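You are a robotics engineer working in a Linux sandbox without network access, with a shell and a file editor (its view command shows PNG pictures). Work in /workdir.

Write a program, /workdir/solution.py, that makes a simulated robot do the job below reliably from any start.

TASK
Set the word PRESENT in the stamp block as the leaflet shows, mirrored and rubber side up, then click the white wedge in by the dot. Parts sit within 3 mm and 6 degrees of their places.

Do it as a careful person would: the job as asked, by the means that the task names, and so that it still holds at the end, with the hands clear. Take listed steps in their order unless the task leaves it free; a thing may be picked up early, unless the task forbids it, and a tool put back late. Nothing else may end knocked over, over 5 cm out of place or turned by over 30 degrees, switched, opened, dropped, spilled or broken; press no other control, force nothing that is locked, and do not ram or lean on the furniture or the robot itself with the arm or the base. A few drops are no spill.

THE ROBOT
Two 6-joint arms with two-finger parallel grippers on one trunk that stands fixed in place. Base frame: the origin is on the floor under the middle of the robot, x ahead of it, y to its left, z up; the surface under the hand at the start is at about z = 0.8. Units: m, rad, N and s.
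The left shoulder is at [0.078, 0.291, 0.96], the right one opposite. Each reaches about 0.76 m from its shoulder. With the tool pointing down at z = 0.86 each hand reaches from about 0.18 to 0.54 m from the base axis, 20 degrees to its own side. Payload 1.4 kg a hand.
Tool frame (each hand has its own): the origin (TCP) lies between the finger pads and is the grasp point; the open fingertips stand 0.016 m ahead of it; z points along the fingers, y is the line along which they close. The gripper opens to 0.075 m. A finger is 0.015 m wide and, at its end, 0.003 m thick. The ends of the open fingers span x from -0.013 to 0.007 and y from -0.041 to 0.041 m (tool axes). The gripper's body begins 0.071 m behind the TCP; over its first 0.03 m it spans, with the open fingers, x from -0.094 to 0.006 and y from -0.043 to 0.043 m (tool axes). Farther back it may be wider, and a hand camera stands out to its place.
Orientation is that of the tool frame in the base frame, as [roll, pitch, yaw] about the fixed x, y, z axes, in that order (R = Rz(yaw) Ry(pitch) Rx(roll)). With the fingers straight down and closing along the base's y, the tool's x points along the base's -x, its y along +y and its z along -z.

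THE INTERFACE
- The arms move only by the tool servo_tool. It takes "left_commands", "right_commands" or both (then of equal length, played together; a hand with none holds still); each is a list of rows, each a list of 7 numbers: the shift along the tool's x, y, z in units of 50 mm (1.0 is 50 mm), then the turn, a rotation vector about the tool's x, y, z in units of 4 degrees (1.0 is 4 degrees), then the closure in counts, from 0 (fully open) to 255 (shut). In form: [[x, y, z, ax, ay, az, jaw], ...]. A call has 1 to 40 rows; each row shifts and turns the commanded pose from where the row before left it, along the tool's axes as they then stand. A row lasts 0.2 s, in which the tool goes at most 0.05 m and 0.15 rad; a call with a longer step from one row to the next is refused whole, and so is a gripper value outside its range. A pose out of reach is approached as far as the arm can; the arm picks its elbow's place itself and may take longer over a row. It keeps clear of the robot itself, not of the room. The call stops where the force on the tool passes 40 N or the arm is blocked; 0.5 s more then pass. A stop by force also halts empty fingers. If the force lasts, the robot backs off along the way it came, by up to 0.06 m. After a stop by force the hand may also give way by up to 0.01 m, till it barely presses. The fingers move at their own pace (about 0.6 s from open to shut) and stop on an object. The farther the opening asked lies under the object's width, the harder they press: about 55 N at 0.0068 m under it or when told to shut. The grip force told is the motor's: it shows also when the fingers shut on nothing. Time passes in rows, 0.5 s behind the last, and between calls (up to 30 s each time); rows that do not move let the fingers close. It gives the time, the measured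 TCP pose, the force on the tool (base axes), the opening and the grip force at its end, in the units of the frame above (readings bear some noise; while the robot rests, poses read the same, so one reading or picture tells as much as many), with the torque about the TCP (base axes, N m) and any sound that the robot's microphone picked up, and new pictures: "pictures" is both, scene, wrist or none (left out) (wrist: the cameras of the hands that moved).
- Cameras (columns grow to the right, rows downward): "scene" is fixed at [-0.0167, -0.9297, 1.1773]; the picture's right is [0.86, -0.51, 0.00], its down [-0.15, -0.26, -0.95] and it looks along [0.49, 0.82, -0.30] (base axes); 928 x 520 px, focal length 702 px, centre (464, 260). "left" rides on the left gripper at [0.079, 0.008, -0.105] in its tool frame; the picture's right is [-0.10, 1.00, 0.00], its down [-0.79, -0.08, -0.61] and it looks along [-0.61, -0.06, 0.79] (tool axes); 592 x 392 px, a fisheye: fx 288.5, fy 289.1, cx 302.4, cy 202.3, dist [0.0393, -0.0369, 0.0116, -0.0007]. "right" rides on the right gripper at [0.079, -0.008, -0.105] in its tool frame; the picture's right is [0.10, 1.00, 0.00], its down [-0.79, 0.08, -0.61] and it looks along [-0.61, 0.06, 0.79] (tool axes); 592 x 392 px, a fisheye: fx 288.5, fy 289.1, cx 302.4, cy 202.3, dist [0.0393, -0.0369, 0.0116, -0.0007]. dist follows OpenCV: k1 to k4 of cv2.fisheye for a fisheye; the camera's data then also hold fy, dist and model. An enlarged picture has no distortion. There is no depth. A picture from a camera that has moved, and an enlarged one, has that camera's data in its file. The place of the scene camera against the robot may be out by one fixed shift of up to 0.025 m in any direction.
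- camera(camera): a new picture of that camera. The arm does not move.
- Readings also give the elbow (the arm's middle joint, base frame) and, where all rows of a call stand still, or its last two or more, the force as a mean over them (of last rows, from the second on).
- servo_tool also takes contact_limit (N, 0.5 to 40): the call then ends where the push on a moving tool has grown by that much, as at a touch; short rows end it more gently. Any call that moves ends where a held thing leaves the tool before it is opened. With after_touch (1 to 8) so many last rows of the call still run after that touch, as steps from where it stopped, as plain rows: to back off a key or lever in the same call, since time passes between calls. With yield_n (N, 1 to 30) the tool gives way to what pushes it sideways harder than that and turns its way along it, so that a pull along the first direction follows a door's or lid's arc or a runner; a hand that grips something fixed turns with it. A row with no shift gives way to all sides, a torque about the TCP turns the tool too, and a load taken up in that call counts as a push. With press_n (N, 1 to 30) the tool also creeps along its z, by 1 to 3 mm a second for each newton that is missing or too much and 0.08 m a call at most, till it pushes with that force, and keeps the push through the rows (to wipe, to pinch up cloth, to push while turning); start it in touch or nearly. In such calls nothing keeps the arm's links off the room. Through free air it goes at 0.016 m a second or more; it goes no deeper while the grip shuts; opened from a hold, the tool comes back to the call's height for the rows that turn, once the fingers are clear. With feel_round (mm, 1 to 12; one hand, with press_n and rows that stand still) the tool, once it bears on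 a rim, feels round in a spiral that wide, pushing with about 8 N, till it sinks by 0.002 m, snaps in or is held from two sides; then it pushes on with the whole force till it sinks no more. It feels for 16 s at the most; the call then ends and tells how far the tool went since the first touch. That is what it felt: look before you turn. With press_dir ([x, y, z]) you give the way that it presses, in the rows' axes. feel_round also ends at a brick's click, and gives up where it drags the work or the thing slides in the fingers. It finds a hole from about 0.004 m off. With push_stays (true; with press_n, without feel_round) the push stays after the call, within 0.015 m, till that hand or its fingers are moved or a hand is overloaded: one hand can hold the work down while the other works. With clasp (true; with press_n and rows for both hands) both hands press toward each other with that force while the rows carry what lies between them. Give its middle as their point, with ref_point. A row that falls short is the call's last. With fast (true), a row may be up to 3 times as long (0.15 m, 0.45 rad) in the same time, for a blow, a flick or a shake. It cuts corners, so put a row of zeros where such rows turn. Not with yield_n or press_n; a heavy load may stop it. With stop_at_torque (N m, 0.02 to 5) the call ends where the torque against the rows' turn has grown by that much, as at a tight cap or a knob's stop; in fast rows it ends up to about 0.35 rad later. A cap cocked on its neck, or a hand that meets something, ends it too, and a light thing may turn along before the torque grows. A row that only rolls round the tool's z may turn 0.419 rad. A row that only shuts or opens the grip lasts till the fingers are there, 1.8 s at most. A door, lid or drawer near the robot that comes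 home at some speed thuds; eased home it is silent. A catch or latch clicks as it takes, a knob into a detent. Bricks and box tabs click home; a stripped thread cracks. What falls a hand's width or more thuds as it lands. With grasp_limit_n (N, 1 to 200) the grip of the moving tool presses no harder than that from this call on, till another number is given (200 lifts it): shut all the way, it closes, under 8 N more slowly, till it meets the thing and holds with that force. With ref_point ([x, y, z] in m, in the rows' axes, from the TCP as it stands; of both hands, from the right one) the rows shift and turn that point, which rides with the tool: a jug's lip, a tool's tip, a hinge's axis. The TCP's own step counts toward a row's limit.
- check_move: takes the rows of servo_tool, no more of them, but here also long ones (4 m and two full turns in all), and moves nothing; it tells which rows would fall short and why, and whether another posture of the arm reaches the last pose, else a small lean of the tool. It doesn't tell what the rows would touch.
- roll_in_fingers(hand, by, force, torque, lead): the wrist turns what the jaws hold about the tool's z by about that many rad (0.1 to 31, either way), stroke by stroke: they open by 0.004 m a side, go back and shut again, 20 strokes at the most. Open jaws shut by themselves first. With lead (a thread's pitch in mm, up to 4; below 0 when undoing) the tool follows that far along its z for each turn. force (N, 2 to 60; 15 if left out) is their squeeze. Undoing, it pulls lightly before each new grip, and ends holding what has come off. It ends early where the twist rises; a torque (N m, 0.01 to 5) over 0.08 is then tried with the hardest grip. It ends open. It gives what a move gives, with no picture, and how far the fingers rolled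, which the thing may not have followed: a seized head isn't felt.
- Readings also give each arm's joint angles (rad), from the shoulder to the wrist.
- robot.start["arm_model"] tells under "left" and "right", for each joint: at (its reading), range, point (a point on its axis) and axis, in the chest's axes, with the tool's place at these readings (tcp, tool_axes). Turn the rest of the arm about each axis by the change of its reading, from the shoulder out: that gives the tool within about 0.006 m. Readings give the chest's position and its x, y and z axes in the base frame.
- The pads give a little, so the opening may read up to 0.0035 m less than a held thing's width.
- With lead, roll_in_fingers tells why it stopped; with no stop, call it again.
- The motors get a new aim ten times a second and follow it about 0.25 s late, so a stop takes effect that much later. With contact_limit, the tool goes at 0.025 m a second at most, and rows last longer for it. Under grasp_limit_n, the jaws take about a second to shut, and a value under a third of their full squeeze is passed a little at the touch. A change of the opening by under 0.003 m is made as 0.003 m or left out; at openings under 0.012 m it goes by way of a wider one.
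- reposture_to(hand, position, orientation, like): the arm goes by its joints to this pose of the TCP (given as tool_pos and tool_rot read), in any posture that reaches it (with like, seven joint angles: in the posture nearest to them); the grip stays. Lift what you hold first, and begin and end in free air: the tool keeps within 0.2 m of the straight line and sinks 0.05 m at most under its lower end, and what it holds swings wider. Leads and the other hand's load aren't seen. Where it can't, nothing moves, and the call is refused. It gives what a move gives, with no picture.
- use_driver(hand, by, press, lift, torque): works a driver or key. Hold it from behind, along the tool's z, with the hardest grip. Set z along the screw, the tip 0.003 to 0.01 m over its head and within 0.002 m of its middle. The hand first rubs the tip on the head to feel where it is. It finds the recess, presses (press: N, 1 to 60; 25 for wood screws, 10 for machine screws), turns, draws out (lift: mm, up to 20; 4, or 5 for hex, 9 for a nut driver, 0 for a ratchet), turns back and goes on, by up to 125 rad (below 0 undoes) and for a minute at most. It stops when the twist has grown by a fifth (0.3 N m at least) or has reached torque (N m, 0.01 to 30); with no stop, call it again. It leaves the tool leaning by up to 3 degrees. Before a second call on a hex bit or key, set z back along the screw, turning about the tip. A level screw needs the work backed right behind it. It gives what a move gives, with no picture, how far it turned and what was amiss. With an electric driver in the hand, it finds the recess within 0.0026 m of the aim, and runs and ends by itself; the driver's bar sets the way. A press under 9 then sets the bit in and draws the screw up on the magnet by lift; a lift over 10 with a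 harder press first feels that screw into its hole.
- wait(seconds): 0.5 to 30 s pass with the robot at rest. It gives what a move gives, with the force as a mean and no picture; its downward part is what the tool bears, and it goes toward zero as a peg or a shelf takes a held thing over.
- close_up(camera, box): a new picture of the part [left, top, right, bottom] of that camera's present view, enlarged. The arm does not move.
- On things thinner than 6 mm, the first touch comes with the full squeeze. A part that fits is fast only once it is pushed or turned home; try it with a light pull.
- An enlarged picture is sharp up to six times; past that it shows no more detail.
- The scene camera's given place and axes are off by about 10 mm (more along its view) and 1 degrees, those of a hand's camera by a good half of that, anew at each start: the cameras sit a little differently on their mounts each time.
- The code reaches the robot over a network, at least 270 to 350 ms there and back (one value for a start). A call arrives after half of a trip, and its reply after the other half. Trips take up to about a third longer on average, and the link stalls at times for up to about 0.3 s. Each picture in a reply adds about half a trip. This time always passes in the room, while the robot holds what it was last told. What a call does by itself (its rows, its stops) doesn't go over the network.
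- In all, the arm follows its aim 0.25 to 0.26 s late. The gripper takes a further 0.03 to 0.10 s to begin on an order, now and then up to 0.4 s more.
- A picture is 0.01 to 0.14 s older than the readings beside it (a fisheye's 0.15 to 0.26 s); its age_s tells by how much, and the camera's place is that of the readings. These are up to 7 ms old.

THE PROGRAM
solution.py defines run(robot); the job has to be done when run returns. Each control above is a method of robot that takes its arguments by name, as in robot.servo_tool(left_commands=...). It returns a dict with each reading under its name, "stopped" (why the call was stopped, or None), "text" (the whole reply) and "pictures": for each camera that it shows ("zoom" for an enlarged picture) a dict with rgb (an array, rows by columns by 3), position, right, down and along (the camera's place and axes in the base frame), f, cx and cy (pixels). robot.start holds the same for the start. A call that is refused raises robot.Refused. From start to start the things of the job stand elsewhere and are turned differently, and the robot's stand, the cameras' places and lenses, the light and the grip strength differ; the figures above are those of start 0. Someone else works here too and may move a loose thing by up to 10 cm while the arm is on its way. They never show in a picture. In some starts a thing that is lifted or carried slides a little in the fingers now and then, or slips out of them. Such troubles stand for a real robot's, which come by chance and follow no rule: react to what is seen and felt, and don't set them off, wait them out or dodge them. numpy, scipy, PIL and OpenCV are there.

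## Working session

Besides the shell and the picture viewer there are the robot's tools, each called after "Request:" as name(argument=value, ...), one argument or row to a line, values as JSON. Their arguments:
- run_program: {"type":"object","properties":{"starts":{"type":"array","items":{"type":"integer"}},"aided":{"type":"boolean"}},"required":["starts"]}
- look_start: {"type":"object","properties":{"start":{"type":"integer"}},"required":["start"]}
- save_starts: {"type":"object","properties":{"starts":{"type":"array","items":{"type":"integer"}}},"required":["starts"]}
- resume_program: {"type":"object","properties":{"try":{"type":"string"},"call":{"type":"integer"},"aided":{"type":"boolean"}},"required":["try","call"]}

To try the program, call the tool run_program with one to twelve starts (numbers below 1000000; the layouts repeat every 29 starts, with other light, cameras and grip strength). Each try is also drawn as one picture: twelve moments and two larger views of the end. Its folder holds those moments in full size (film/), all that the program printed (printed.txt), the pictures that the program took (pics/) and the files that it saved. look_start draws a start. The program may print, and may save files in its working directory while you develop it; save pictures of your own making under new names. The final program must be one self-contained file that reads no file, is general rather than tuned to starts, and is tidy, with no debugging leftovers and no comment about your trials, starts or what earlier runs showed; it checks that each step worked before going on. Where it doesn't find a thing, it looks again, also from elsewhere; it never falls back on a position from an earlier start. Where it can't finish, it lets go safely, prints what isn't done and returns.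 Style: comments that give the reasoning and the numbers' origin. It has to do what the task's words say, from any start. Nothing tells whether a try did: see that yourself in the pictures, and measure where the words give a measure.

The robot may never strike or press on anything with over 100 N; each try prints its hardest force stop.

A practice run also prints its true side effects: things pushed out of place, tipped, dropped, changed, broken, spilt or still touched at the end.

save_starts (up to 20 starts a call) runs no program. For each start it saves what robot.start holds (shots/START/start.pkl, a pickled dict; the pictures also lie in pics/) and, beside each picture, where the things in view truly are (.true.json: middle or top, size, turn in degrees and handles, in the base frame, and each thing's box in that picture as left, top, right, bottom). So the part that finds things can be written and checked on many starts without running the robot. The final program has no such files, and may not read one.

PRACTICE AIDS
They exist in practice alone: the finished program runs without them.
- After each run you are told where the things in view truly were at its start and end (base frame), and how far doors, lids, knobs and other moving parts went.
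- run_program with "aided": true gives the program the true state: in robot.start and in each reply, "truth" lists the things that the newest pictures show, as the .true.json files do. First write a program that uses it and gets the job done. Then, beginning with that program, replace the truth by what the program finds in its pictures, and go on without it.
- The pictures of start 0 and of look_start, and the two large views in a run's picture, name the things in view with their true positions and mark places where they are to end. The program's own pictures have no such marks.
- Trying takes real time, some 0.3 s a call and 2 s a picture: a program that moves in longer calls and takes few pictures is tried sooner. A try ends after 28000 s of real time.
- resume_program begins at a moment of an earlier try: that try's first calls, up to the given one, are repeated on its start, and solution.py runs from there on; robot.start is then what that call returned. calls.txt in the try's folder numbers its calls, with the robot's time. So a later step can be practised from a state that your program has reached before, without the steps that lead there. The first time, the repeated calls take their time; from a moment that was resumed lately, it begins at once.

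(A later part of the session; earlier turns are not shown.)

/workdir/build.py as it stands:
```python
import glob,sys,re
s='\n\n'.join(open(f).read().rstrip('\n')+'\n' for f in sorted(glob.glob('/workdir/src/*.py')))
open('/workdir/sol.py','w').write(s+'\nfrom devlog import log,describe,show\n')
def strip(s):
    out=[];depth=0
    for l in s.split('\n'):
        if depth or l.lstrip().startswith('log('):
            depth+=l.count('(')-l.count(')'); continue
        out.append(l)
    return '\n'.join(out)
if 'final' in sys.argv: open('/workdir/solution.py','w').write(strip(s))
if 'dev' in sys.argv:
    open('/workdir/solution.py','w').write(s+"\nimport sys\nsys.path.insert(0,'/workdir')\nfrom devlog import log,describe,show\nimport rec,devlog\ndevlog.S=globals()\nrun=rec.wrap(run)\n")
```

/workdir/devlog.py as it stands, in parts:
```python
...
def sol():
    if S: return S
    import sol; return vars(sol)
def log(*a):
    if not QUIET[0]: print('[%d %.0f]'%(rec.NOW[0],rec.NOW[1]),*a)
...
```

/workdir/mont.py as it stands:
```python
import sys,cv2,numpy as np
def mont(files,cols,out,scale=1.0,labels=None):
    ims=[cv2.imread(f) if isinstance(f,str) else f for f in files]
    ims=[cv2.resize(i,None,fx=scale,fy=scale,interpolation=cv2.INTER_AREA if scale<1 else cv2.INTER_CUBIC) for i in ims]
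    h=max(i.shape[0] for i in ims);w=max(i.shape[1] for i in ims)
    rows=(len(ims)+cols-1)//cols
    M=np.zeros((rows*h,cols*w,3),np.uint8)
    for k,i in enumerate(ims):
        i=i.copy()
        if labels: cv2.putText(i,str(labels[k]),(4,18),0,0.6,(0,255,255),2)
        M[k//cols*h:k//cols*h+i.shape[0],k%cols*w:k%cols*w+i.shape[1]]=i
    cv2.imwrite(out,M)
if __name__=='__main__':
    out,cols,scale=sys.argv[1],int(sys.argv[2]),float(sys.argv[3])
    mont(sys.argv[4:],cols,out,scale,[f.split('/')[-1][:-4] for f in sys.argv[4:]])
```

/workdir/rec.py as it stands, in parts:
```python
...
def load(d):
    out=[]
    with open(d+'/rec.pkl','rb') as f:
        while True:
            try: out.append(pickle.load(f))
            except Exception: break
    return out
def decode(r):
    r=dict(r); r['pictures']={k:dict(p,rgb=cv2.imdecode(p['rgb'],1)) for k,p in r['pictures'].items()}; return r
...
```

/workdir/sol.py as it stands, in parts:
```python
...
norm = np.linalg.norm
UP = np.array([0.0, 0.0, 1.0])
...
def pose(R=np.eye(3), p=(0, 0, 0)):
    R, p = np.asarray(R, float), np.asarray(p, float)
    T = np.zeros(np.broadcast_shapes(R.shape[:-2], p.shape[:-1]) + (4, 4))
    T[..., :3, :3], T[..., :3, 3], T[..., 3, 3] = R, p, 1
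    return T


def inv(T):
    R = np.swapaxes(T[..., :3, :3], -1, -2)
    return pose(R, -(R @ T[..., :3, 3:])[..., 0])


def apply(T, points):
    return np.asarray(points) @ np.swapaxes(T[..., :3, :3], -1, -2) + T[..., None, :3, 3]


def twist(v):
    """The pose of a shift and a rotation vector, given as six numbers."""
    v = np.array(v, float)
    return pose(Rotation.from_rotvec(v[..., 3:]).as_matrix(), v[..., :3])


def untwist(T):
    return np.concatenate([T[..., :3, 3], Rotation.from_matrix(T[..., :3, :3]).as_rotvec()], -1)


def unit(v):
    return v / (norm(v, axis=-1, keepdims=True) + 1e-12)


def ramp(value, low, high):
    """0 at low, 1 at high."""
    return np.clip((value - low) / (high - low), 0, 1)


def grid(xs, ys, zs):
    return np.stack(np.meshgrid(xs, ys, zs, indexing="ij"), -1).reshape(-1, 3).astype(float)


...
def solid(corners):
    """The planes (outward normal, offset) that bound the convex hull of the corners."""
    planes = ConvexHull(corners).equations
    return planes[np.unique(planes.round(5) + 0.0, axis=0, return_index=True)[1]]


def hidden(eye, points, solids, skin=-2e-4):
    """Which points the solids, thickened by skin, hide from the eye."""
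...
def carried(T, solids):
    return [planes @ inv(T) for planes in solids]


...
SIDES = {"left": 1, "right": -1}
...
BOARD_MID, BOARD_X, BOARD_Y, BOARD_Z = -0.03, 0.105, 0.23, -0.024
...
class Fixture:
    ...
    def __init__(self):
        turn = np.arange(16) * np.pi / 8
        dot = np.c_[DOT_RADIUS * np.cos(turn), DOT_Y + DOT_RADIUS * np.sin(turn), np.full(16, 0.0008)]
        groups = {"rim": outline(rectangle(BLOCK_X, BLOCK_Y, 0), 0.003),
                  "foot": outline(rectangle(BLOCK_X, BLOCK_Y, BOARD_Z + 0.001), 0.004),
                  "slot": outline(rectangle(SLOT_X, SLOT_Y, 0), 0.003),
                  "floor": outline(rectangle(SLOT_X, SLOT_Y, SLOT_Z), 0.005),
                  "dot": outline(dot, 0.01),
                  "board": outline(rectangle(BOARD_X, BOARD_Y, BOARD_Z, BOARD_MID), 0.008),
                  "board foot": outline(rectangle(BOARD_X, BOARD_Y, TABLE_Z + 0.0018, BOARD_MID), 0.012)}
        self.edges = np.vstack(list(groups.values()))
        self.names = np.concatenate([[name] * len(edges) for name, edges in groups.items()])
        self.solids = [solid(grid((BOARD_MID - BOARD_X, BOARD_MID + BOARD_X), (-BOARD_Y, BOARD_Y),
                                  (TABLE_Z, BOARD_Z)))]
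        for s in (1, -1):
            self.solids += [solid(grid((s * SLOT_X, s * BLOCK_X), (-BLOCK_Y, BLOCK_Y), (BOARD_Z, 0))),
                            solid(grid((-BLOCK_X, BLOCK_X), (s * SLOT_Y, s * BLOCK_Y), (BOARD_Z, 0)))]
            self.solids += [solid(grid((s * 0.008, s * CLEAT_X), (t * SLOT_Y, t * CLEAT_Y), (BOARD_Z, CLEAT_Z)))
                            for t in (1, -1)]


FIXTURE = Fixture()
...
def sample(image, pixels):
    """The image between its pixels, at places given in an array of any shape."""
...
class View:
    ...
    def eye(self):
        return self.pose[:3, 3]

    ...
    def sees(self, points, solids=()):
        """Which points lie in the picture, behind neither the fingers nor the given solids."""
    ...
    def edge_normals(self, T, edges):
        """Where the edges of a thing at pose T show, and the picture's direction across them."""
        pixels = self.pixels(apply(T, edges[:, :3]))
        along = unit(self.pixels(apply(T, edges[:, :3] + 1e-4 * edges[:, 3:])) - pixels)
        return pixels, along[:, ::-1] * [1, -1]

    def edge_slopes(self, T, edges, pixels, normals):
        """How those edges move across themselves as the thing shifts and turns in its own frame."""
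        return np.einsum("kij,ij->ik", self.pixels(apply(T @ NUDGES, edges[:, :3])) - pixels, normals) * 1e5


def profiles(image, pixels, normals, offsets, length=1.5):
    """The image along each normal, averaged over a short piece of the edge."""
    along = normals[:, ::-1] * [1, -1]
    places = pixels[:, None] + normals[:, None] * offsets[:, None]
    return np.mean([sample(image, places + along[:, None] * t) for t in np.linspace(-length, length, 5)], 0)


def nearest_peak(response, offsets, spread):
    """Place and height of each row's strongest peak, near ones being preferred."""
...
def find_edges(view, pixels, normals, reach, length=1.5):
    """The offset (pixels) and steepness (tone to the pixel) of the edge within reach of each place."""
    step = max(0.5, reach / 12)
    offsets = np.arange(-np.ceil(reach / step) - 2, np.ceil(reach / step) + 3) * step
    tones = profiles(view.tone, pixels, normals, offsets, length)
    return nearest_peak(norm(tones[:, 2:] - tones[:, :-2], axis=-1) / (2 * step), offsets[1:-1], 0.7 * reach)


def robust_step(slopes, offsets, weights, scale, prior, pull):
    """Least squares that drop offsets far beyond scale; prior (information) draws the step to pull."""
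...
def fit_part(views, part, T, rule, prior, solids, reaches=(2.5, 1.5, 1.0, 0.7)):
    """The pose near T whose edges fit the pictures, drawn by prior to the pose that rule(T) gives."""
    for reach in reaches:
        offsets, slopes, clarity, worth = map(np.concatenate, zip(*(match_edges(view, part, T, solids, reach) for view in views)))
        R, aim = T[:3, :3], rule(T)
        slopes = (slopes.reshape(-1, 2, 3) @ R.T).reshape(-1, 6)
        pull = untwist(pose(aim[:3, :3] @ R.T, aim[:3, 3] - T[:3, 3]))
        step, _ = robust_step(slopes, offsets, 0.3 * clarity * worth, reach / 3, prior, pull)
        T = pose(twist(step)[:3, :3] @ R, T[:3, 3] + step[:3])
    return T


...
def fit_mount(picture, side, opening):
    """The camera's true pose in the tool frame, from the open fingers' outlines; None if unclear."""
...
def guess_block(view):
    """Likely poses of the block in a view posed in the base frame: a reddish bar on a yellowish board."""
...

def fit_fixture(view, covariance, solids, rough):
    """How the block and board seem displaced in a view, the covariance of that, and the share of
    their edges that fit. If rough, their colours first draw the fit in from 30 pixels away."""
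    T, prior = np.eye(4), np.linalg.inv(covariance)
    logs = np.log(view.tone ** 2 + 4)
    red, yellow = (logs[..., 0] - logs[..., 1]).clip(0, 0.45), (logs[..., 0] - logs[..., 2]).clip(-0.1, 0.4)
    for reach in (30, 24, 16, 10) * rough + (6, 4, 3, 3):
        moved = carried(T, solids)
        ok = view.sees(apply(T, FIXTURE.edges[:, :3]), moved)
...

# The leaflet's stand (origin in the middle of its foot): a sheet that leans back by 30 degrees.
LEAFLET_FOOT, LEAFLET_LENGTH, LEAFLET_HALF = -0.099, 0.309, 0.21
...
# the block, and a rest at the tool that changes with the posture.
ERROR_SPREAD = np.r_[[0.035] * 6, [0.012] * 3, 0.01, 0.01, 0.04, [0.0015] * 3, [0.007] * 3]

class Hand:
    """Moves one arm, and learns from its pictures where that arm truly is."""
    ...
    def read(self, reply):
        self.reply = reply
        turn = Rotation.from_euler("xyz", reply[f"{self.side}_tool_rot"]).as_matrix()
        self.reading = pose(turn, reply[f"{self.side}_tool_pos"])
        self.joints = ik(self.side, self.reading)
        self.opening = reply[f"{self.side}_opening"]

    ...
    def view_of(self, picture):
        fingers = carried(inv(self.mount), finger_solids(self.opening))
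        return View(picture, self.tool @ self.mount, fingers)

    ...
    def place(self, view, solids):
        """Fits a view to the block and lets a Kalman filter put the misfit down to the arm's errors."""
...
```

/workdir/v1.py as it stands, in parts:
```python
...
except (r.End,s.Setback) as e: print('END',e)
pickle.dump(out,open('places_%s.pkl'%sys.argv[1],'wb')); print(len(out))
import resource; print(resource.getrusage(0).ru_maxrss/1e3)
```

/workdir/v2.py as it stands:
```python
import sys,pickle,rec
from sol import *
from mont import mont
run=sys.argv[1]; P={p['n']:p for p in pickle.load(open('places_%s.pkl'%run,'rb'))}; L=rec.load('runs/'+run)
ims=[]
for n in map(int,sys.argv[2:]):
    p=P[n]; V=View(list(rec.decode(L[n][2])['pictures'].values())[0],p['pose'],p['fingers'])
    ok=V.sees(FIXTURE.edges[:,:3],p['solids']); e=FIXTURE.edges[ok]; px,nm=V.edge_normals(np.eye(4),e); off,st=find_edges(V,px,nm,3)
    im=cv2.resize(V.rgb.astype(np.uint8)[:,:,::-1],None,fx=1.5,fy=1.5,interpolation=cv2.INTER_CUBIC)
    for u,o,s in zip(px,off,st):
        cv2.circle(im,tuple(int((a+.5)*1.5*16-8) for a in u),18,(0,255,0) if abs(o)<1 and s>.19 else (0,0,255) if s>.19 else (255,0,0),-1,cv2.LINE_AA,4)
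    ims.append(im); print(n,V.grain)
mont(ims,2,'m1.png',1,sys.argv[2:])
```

View /workdir/m1.png

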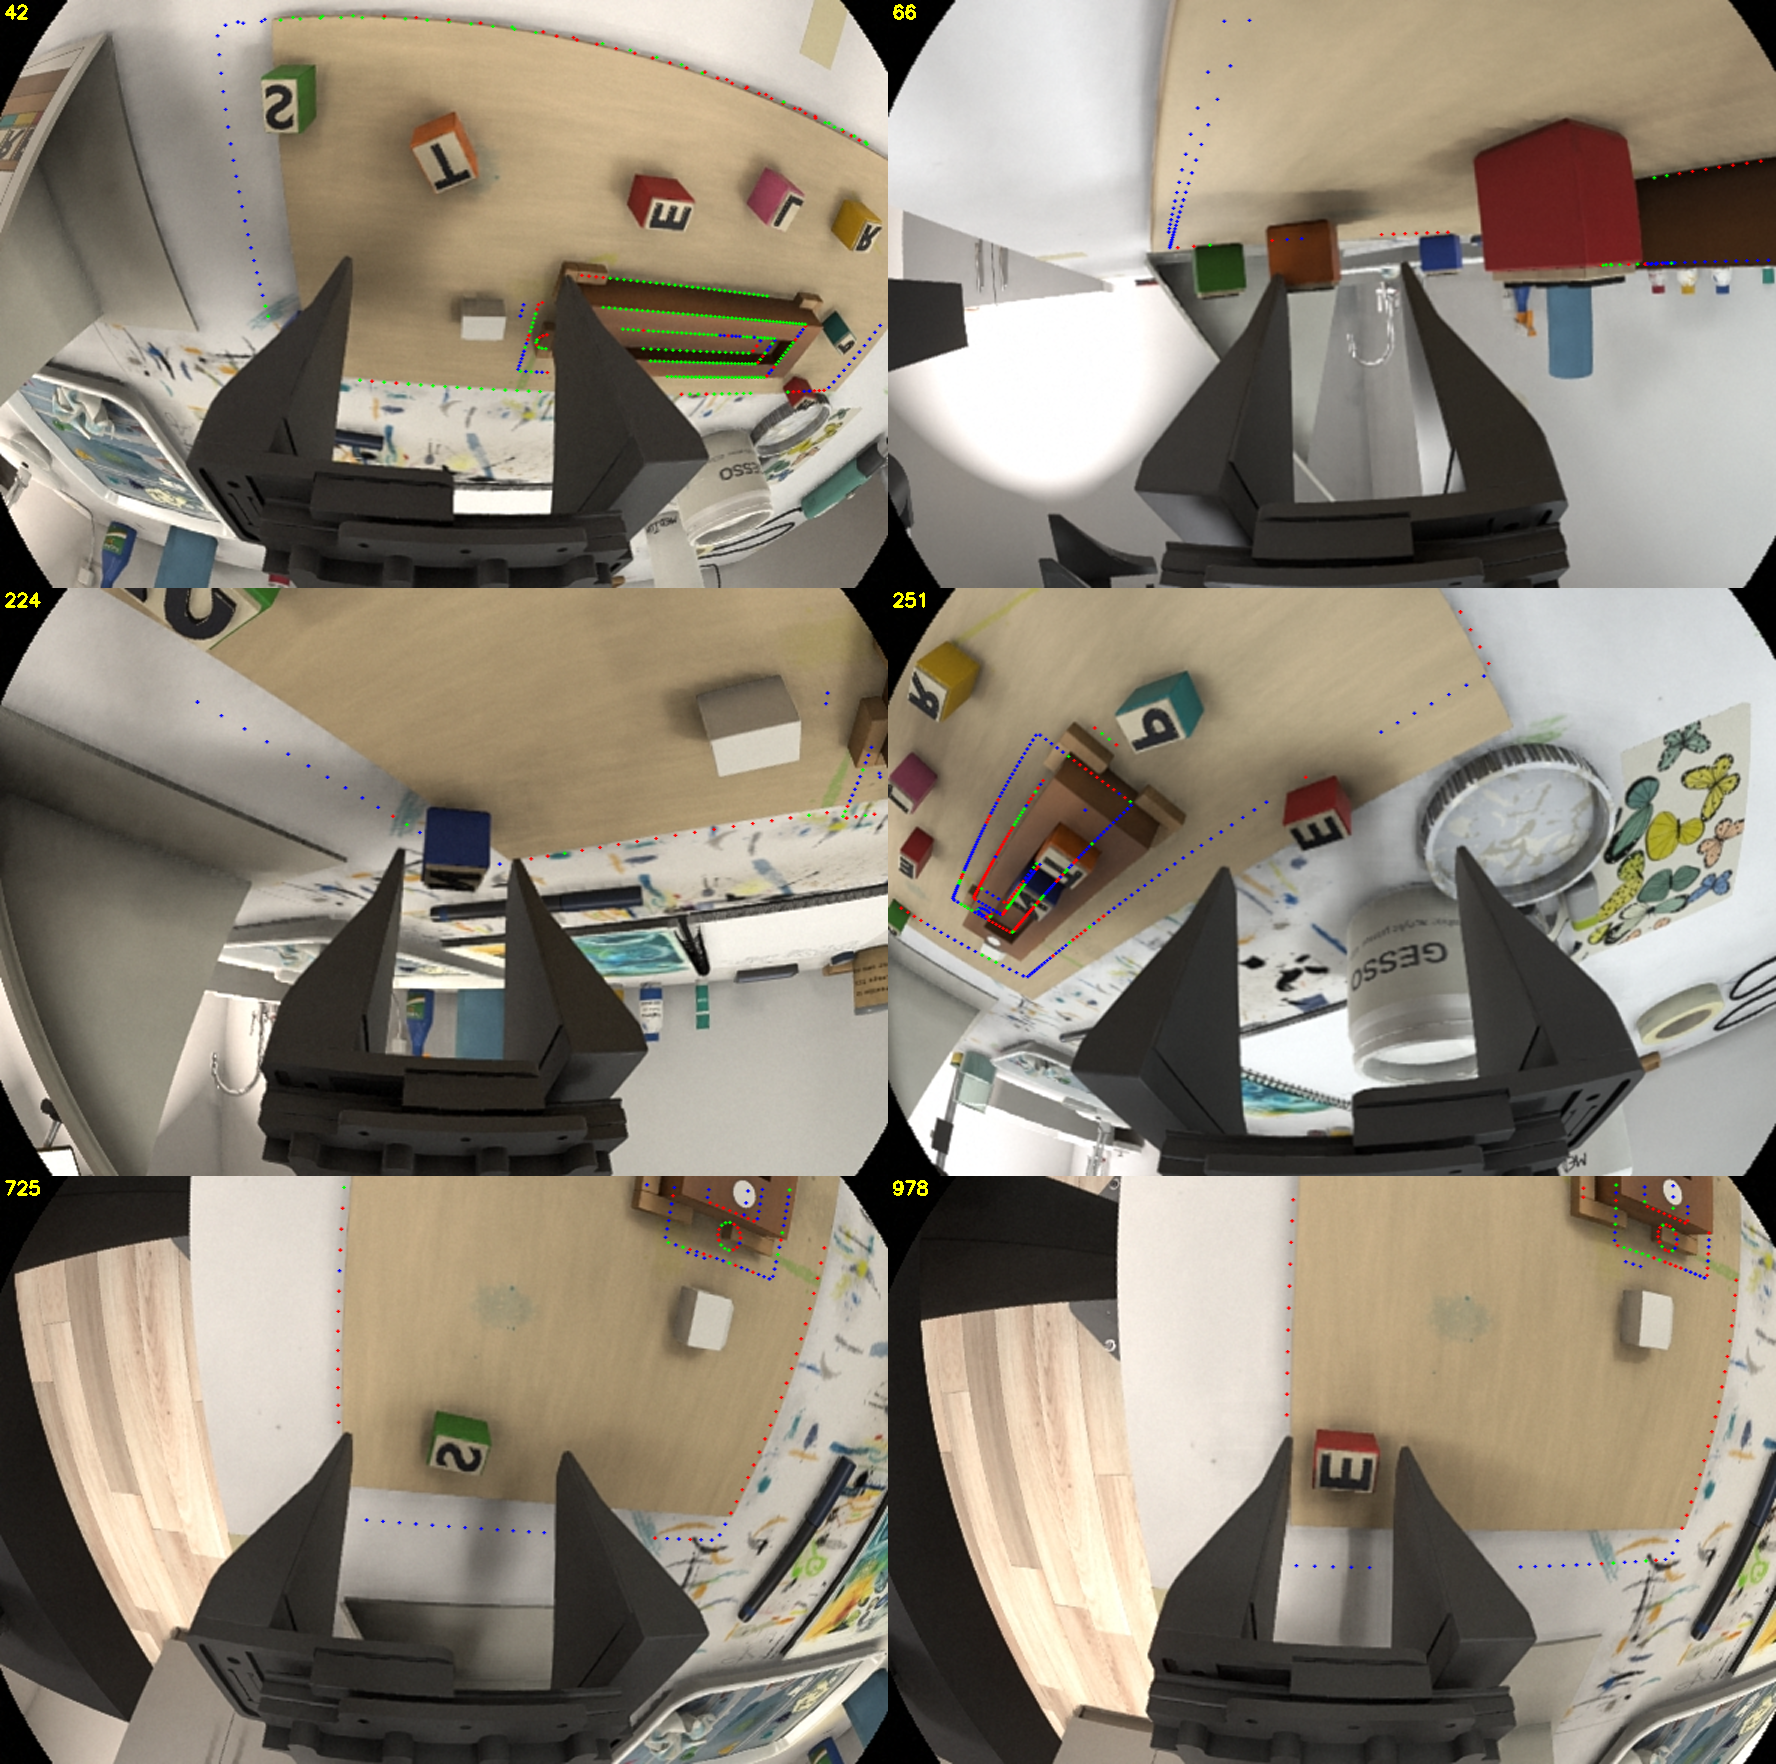

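```bash
cd /workdir && grep -v settle runs/009_start9/log.txt | head -40 | cut -c1-140; python3 -c "
import rec,numpy as np
L=rec.load('runs/009_start9'); last=None
for n,(k,kw,r) in enumerate(L):
    for t in r.get('truth',[]):
        if t['name']=='stamp block':
            c=np.round(t['centre'],3).tolist()+[t['yaw']]
            if c!=last: print(n,k,c)
            last=c
" | head -30; python3 v2.py 009_start9 10 11 13 15 18 20
```

```text
[10 13]   place left share 0.96 rough [ 20.3  28.2  -3.1  57.7 -77.3 104. ]
[11 13]   place right share 0.83 rough [ 43.2  22.5  -1.6 -12.8   1.1  16.8]
[11 13] leaflet [-0.037 -0.51 ] 1.1542975513285236
[11 13]   adopt T 0.60 (-60.4 -151.1 -12.0) yaw -115 tilt 0
[11 13]   adopt S 0.53 (-106.2 -209.9 -10.8) yaw -91 tilt 86
[11 13]   adopt R 0.71 (-91.8 75.1 -12.0) yaw -86 tilt 0
[11 13]   adopt P 0.62 (-9.3 132.9 -12.0) yaw -23 tilt 0
[11 13]   adopt L 0.64 (-91.7 -0.2 -12.0) yaw -95 tilt 0
[11 13]   adopt A 0.67 (-89.5 190.2 -12.0) yaw 101 tilt 0
[13 21]   place left share 0.95  [ 2.9  3.8  1.5  3.3 -1.3 -1.5]
[13 21]   adopt N 0.59 (31.4 -230.3 -12.0) yaw -43 tilt 0
[13 21]   adopt E 0.69 (-76.5 -62.4 -12.0) yaw 5 tilt 0
[13 21]   adopt wedge 0.55 (7.4 -130.1 -17.0) yaw -13 tilt 90
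[15 25]   place left share 0.70  [  5.    0.2  -6.2   9.6 -19.3 -20.6]
[15 25]   adopt T 0.54 (-58.1 -160.8 -12.0) yaw 76 tilt 0
[15 25]   gone S [-0.106 -0.21  -0.011]
[15 25]   gone R [-0.092  0.075 -0.012]
[15 25]   gone L [-0.092 -0.    -0.012]
[15 25]   adopt S 0.72 (-105.3 -244.5 -17.9) yaw 87 tilt 4
[15 25]   adopt E 0.63 (60.9 127.3 -12.0) yaw -14 tilt 0
[15 25]   adopt R 0.74 (-92.0 58.6 -12.0) yaw -84 tilt 0
[15 25]   adopt L 0.67 (-92.2 -15.5 -12.0) yaw 84 tilt 0
[18 35]   place right share 0.76 rough [ -1.    2.5   3.    1.7 -14.3  15.6]
[18 35]   gone T [-0.058 -0.161 -0.012]
[18 35]   adopt E 0.51 (-80.7 -61.2 -12.0) yaw 88 tilt 180
[18 35]   gone S [-0.105 -0.244 -0.018]
[18 35]   gone L [-0.092 -0.015 -0.012]
[18 35]   adopt T 0.74 (-61.3 -128.2 -12.2) yaw 63 tilt 0
[18 35]   adopt L 0.64 (-90.4 21.0 -12.1) yaw -100 tilt 0
[20 38]   place right share 0.77  [-1.4  0.4 -0.4  3.8 -3.4  6.2]
[20 38]   gone N [ 0.031 -0.23  -0.012]
[20 38]   adopt N 0.61 (30.8 -207.9 -12.0) yaw -40 tilt 0
[20 38]   adopt S 0.71 (-105.0 -196.0 -12.1) yaw 89 tilt 0
[21 38] inspect T right 0.85 rival 0.76 (-60.4 -127.9 -12.4) yaw 64 tilt 0 
[21 38] plan T 2.10 right [0. 1. 0.] tilt 10
[23 43]   place right share 0.77 rough [-4.  -2.6 -1.1 18.  -4.5  4.3]
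[24 43] check T 0.78 4.1 
[27 47]   place right share 0.70  [0.4 1.  0.8 5.3 1.9 2.4]
[27 47]   adopt S 0.83 (-105.9 -195.6 -12.2) yaw 89 tilt 0
[28 47] check T 0.72 1.9 
0 start [0.505, 0.04, 0.821, -90.0]
193 servo_tool [0.505, 0.039, 0.821, -90.0]
244 servo_tool [0.505, 0.04, 0.821, -90.0]
283 servo_tool [0.505, 0.039, 0.821, -90.0]
308 servo_tool [0.506, 0.039, 0.821, -90.0]
452 servo_tool [0.507, 0.039, 0.821, -90.0]
455 servo_tool [0.507, 0.038, 0.821, -90.0]
561 servo_tool [0.507, 0.037, 0.821, -90.0]
603 servo_tool [0.508, 0.037, 0.821, -90.0]
849 servo_tool [0.508, 0.036, 0.821, -90.0]
931 servo_tool [0.509, 0.036, 0.821, -90.0]
1004 servo_tool [0.509, 0.037, 0.821, -90.0]
1070 camera [0.509, 0.038, 0.821, -90.0]
1162 close_up [0.51, 0.038, 0.821, -90.0]
10 0.06725583
11 0.103304215
13 0.06867365
15 0.0845299
18 0.08998021
20 0.09185667
```

View /workdir/m1.png

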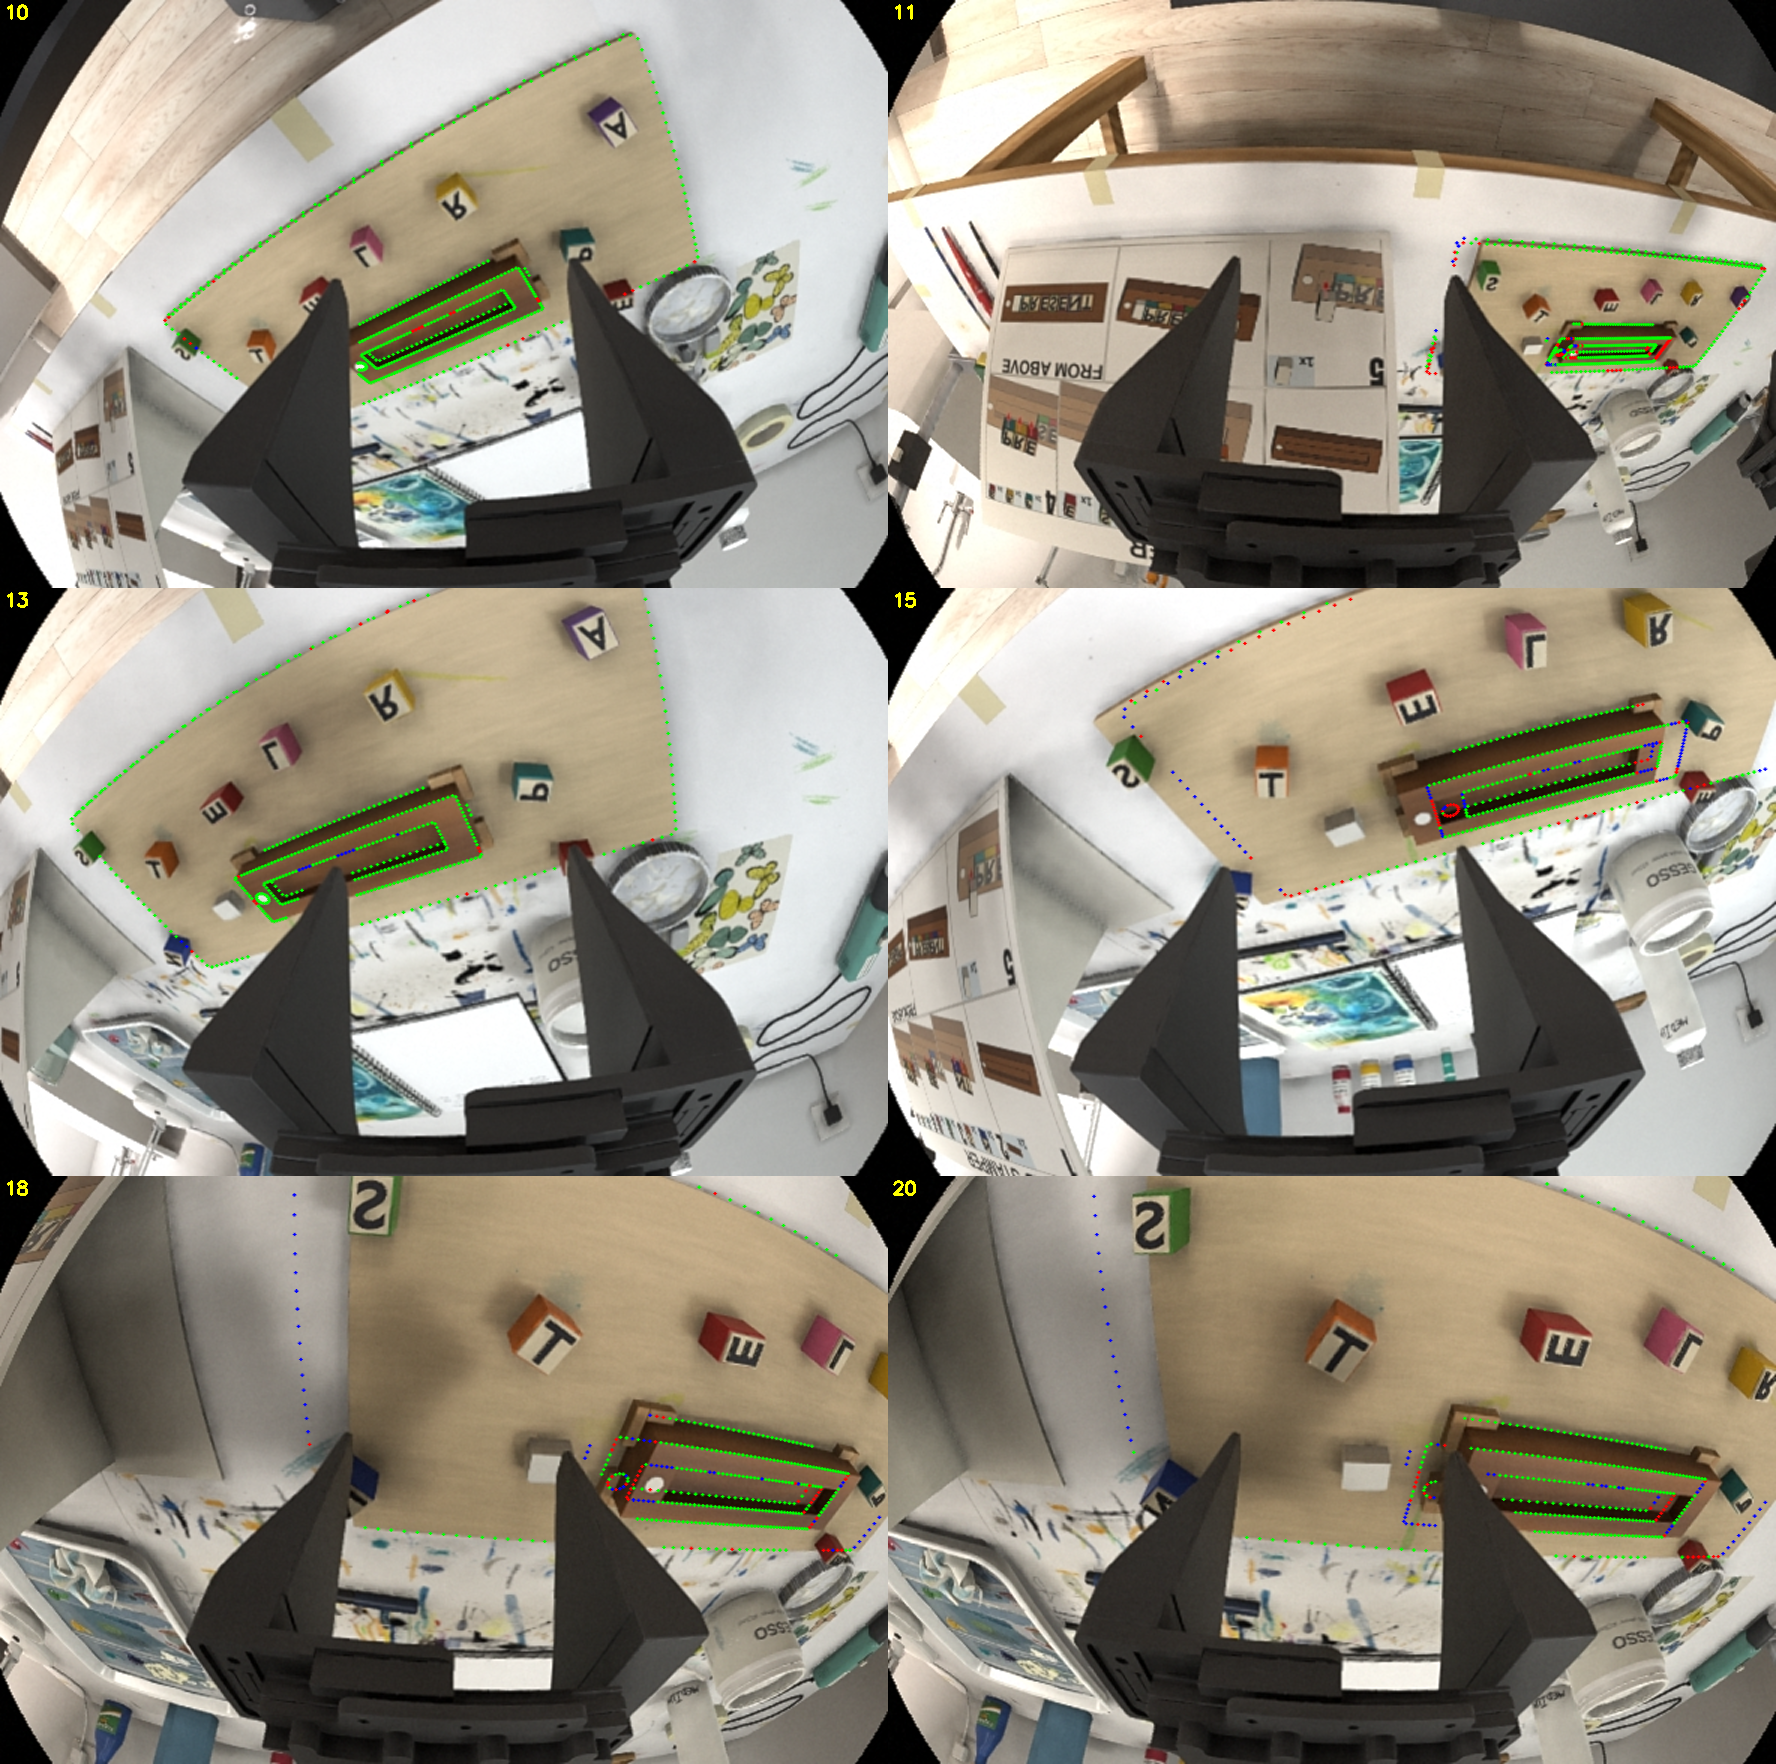

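```bash
cd /workdir && python3 - <<'E'
import re
p='src/5_scene.py'; s=open(p).read()
a=s.index('def fit_fixture'); b=s.index("# The leaflet's stand (origin")
s=s[:a]+'''def slide_along(view, T, solids):
    """The long edges fit as well at any shift along the slot, so the short ones are tried at each."""
    edges = FIXTURE.edges[FIXTURE.short]
    edges = edges[~hidden(view.eye, apply(T, edges[:, :3]), carried(T, solids))]
    shifts = np.arange(-80, 81) * 0.0005
    poses = T @ pose(p=np.outer(shifts, (0, 1, 0)))
    points = apply(poses, edges[:, :3])
    pixels = view.pixels(points)
    across = unit(view.pixels(apply(poses, edges[:, :3] + 1e-4 * edges[:, 3:])) - pixels)[..., ::-1] * [0.7, -0.7]
    steepness = norm(sample(view.tone, pixels + across) - sample(view.tone, pixels - across), axis=-1) / 1.4
    seen = view.sees(points.reshape(-1, 3)).reshape(steepness.shape)
    votes = (seen * (ramp(steepness, 0.1, 0.6) - 0.3)).sum(1)
    # A shift has to win over six more points than staying does.
    return poses[(votes - 6 * ramp(np.abs(shifts), 0, 0.004)).argmax()]


def fit_fixture(view, covariance, solids, rough):
    """How the block and board seem displaced in a view, the covariance of that, and the share of
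    their edges that fit. If rough, their colours first draw the fit in from 30 pixels away."""
    T, prior = np.eye(4), np.linalg.inv(covariance)
    logs = np.log(view.tone ** 2 + 4)
    red, yellow = (logs[..., 0] - logs[..., 1]).clip(0, 0.45), (logs[..., 0] - logs[..., 2]).clip(-0.1, 0.4)
    for reach in (30, 24, 16, 10) * rough + (6, 4, 5, 3, 3):
        if reach == 5:
            T = slide_along(view, T, solids)
        ok = view.sees(apply(T, FIXTURE.edges[:, :3]), carried(T, solids))
        if reach > 6:                              # only where the block and the board end
            far = (np.cross(FIXTURE.edges[:, 3:], UP) * (view.eye - FIXTURE.edges[:, :3])).sum(1) < 0
            ok &= np.isin(FIXTURE.names, ("foot", "board foot")) | np.isin(FIXTURE.names, ("rim", "board")) & far
        if ok.sum() < 30:
            return np.eye(4), covariance, 0.0
        edges = FIXTURE.edges[ok]
        pixels, normals = view.edge_normals(T, edges)
        if reach > 6:
            offsets = np.arange(-reach - 5.0, reach + 5.5)
            of_board = np.isin(FIXTURE.names[ok], ("board", "board foot"))[:, None]
            sums = np.where(of_board, *(profiles(m, pixels, normals, offsets) for m in (yellow, red))).cumsum(1)
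            rise = (sums[:, :-10] + sums[:, 10:] - 2 * sums[:, 5:-5]) / 5
            offset, height = nearest_peak(rise, offsets[5:-5] + 0.5, reach)
            weights, scale = ramp(height, 0, 0.12) ** 2, reach / 6
        else:
            offset, steepness = find_edges(view, pixels, normals, reach)
            weights, scale = ramp(steepness, 0, 0.6) ** 2, reach / 4
        slopes = view.edge_slopes(T, edges, pixels, normals)
        # Neighbouring points of an edge err alike, so five count as one.
        step, information = robust_step(slopes, offset, weights / 5, scale, prior, untwist(inv(T)))
        T = T @ twist(step)
    fits, short = (np.abs(offset - slopes @ step) < 1) & (weights > 0.1), FIXTURE.short[ok]
    share = min((fits[kind].sum() + 4) / (kind.sum() + 5) for kind in (short, ~short))
    return T, np.linalg.inv(information), share


'''+s[b:]
open(p,'w').write(s)
p='src/2_things.py'; s=open(p).read()
s=s.replace('''        self.solids = [solid(grid((BOARD_MID''','''        self.short = np.abs(self.edges[:, 3]) > 0.5             # those across the slot
        self.solids = [solid(grid((BOARD_MID''')
open(p,'w').write(s)
p='src/7_hand.py'; s=open(p).read()
s=s.replace("[0.012] * 3, 0.01, 0.01, 0.04,","0.025, 0.025, 0.012, 0.01, 0.01, 0.1,")
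open(p,'w').write(s)
E
python3 build.py && cat > v3.py <<'E'
# runs the placing filter through all wide pictures of a recorded run
import sys,pickle,rec,devlog,os,sol,time
from sol import *
from mont import mont
class R: pass
def stream(run):
    with open('runs/'+run+'/rec.pkl','rb') as f:
        while True:
            try: yield pickle.load(f)
            except Exception: return
def overlay(V,solids):
    ok=V.sees(FIXTURE.edges[:,:3],solids); e=FIXTURE.edges[ok]; im=cv2.resize(V.rgb.astype(np.uint8)[:,:,::-1],None,fx=1,fy=1,interpolation=cv2.INTER_CUBIC)
    if ok.sum():
      px,nm=V.edge_normals(np.eye(4),e); off,st=find_edges(V,px,nm,3)
      for u,o,s in zip(px,off,st): cv2.circle(im,tuple(int(a*16) for a in u),14,(0,255,0) if abs(o)<1 and s>.19 else (0,0,255) if s>.19 else (255,0,0),-1,cv2.LINE_AA,4)
    return im
ims=[];lab=[]
for run in sys.argv[1:]:
    P={p['n']:p for p in pickle.load(open('places_%s.pkl'%run,'rb'))} if os.path.exists('places_%s.pkl'%run) else None
    out=[];LOG=[]
    sol.log=lambda *a: LOG.append(a)
    for n,(k,kw,r) in enumerate(stream(run)):
        if n==0:
            rb=R(); rb.start=rec.decode(r); H={s:Hand(rb,s) for s in SIDES}; base=None
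            for s,h in H.items():
                m=fit_mount(rb.start['pictures'][s],s,h.opening); h.mount=m if m is not None else h.mount
            continue
        if P is not None and n not in P: continue
        for s,h in H.items():
            if s in r['pictures']:
                h.read(r); pic=rec.decode(r)['pictures'][s]; sd=P[n]['solids'] if P else FIXTURE.solids
                if base is None:
                    for g in guess_block(h.view_of(pic)):
                        h.base=inv(g)
                        if h.place(h.view_of(pic),FIXTURE.solids): base=h.base; break
                    else: h.base=np.eye(4)
                    for o in H.values():
                        if base is not None and o is not h: o.base=twist(h.errors[6:12])@base
                    continue
                V=h.view_of(pic); ok=h.place(V,sd); a=LOG[-1]; sh=float(a[2].split()[1])
                out.append('%d%s:%.2f%s(%.0f)'%(n,s[0],sh,a[3][:1],norm(a[4][:3])))
                if sh<.7: ims.append(overlay(V,sd)); lab.append(run[4:]+' '+out[-1])
    print(run,' '.join(out[:70]))
print(len(ims)); k=max(1,len(ims)//12)
if ims: mont(ims[::k][:12],3,'m1.png',1,lab[::k])
E
time python3 v3.py 009_start9 009_start4 007_start0 007_start1 007_start2 007_start3 007_start7 007_start11 007_start17
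```

```text
Traceback (most recent call last):
  File "/workdir/v3.py", line 31, in <module>
    h.read(r); pic=rec.decode(r)['pictures'][s]; sd=P[n]['solids'] if P else FIXTURE.solids
    ~~~~~~^^^
  File "/workdir/sol.py", line 996, in read
    turn = Rotation.from_euler("xyz", reply[f"{self.side}_tool_rot"]).as_matrix()
                                      ~~~~~^^^^^^^^^^^^^^^^^^^^^^^^^
KeyError: 'left_tool_rot'

real	0m0.555s
user	0m0.651s
sys	0m0.096s
```

```bash
cd /workdir && sed -i 's/^    for n,(k,kw,r) in enumerate(stream(run)):/    last={}\n    for n,(k,kw,r) in enumerate(stream(run)):\n        last.update(r); r=dict(last)/' v3.py && time python3 v3.py 009_start9 009_start4 007_start0 007_start1 007_start2 007_start3 007_start7 007_start11 007_start17
```

```text
009_start9 11r:0.87r(9) 13l:0.94(5) 15l:0.94(15) 18r:0.95r(10) 20r:0.90(1) 23r:0.75(4) 27r:0.73(1) 32r:0.62r(2) 35r:0.94(2) 42r:0.90(2) 46l:0.97(1) 51l:0.29r(9) 54l:0.97r(7) 58r:0.86(1) 62l:0.75r(4) 66l:0.73r(2) 72r:0.84(1) 75r:0.91(1) 77r:0.96(2) 81l:0.95r(7) 86l:0.92(2) 90r:0.93(1) 93r:0.86(2) 97l:0.66r(3) 103r:0.83(1) 106r:0.87(0) 109r:0.80(1) 112r:0.92(0) 116r:0.90(2) 123r:0.91(1) 126r:0.78(3) 133r:0.95(1) 137l:0.91(4) 142l:0.79(2) 145l:0.71(1) 149l:0.81(2) 156l:0.77(1) 159l:0.77(2) 166l:0.36r(1) 171l:0.33r(1) 177l:0.42r(1) 180l:0.91(2) 185l:0.89(2) 190l:0.92(1) 195l:0.90(1) 200l:0.90(1) 205l:0.92(1) 208l:0.89(1) 211l:0.36r(2) 217r:0.87(1) 220r:0.78(1) 224r:0.86(1) 230r:0.95(2) 233r:0.81(3) 239r:0.90(0) 242r:0.93(1) 245r:0.93(1) 251l:0.30r(6) 254l:0.72(3) 257l:0.08r(2) 262l:0.47r(4) 265l:0.80(5) 269l:0.76(2) 276l:0.80(1) 279l:0.81(2) 286l:0.89(4) 291l:0.89(1) 296l:0.89(2) 301l:0.90(1) 306l:0.91(2)
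009_start4 11r:0.89r(8) 13l:0.93(4) 16r:0.91r(4) 18r:0.95(3) 21r:0.88(1) 25r:0.73(1) 31r:0.90(2) 34r:0.50r(2) 38r:0.82(3) 42r:0.75(2) 47r:0.86(1) 50r:0.79(1) 53r:0.88(1) 57r:0.89(1) 62r:0.91(1) 67r:0.86(0) 72r:0.50r(2) 78r:0.76(1) 82r:0.83(1) 87r:0.82(0) 91r:0.82(2) 96r:0.79(1) 99r:0.68(1) 104r:0.86(1) 108r:0.87(1) 114r:0.93(1) 118l:0.92(5) 122l:0.95(2) 128l:0.92(2) 131l:0.91(2) 135l:0.88(3) 138l:0.88(1) 141l:0.90(0) 144l:0.90(1) 150r:0.88(1) 153r:0.90(3) 157r:0.96(1) 162r:0.91(0) 165r:0.89(1) 170r:0.88(0) 175r:0.88(1) 181r:0.88(0) 186r:0.89(1) 191r:0.88(0) 196r:0.89(1) 201r:0.89(1) 207r:0.86(0) 212r:0.86(0) 217r:0.88(0) 222r:0.82(1) 227r:0.89(1) 232r:0.88(1) 237r:0.88(1) 241r:0.94(1) 247r:0.96(0) 251l:0.92(2) 255l:0.95(2) 261l:0.92(1) 264l:0.90(2) 271l:0.88(2) 276l:0.92(1) 281l:0.91(1) 286l:0.90(0) 291l:0.84(3) 294l:0.90(1) 299l:0.89(2) 302l:0.94(2) 306l:0.91(1) 311l:0.92(2) 314l:0.92(2)
007_start0 13l:0.91(1) 15l:0.91(2) 17l:0.92(2) 19l:0.92(1) 21l:0.95(2) 23l:0.91(0) 25l:0.94(1) 27l:0.86(2) 31l:0.94(1) 35l:0.94(1) 39l:0.91(1) 43l:0.91(1) 48r:0.86r(5) 53r:0.93r(8) 55r:0.92(2) 57r:0.92(1) 59r:0.86(2) 61r:0.92(2) 63r:0.93(1) 65r:0.93(1) 67r:0.88(2) 69r:0.91(1) 73r:0.90(2) 77r:0.94(1) 81r:0.92(1)
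007_start1 11l:0.88r(5) 13l:0.91(2) 15l:0.88(3) 17l:0.93(2) 19l:0.88(2) 21l:0.91(2) 23l:0.96(1) 25l:0.91(2) 27l:0.81(1) 31l:0.87(1) 35l:0.92(1) 39l:0.91(2) 43l:0.95(1) 48r:0.91r(17) 53r:0.90r(5) 55r:0.86(2) 57r:0.94(5) 59r:0.94(2) 61r:0.90(2) 63r:0.86(1) 65r:0.95(1) 67r:0.91(1) 69r:0.91(3) 73r:0.91(2) 77r:0.89(2) 81r:0.85(3) 85r:0.93(1)
007_start2 11l:0.90r(14) 13l:0.92(4) 15l:0.82(3) 17l:0.93(1) 19l:0.21r(1) 21l:0.90(2) 23l:0.91(1) 25l:0.82(1) 27l:0.81(2) 31l:0.81(1) 35l:0.93(1) 39l:0.93(1) 43l:0.88(2) 48r:0.77r(7) 53r:0.85r(10) 55r:0.92(1) 57r:0.79(2) 59r:0.88(1) 61r:0.86(1) 63r:0.91(2) 65r:0.83(2) 67r:0.88(2) 69r:0.92(3) 73r:0.85(2) 77r:0.81(1) 81r:0.94(1)
007_start3 13l:0.91(3) 15l:0.93(2) 17l:0.95(2) 19l:0.89(1) 21l:0.95(2) 23l:0.91(1) 25l:0.90(1) 27l:0.89(2) 31l:0.91(2) 35l:0.91(1) 39l:0.91(1) 43l:0.90(1) 48r:0.92r(9) 53r:0.87r(11)
007_start7 11l:0.89r(33) 14r:0.88r(40) 19r:0.94r(5) 21r:0.85(3) 23r:0.96(3) 25r:0.86(1) 27r:0.93(3) 29r:0.93(2) 31r:0.93(2) 33r:0.94(1) 35r:0.91(2) 39r:0.98(2) 43r:0.83(2) 47r:0.88(1) 51r:0.94(1) 55r:0.97(2) 59r:0.92(1) 63r:0.91(2) 67r:0.84(1)
007_start11 11l:0.91r(13) 13l:0.91(1) 15l:0.83(3) 17l:0.90(0) 19l:0.92(1) 21l:0.89(2) 23l:0.89(1) 25l:0.93(2) 27l:0.94(2) 31l:0.90(1) 35l:0.94(2) 39l:0.90(3) 43l:0.85(2) 48r:0.93r(33) 53r:0.96r(16) 55r:0.96(2) 57r:0.89(1) 59r:0.94(2) 61r:0.88(1) 63r:0.85(1) 65r:0.96(1) 67r:0.91(1) 69r:0.85(2) 73r:0.77(2) 77r:0.94(2) 81r:0.89(0) 85r:0.91(3)
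007_start17 11l:0.93r(12) 13l:0.93(1) 15l:0.93(1) 17l:0.97(1) 19l:0.95(2) 21l:0.94(2) 23l:0.91(2) 25l:0.84(2) 27l:0.93(3) 31l:0.91(2) 35l:0.89(2) 39l:0.89(2) 43l:0.91(2) 48r:0.74r(30) 53r:0.92r(6) 55r:0.92(2) 57r:0.96(1) 59r:0.95(1) 61r:0.84(2) 63r:0.88(3) 65r:0.93(1) 67r:0.88(1) 69r:0.97(2) 73r:0.98(1) 77r:0.98(0) 81r:0.90(1) 85r:0.83(1) 89r:0.89(2) 93r:0.98(2)
36
real	0m38.386s
user	0m39.088s
sys	0m0.478s
```

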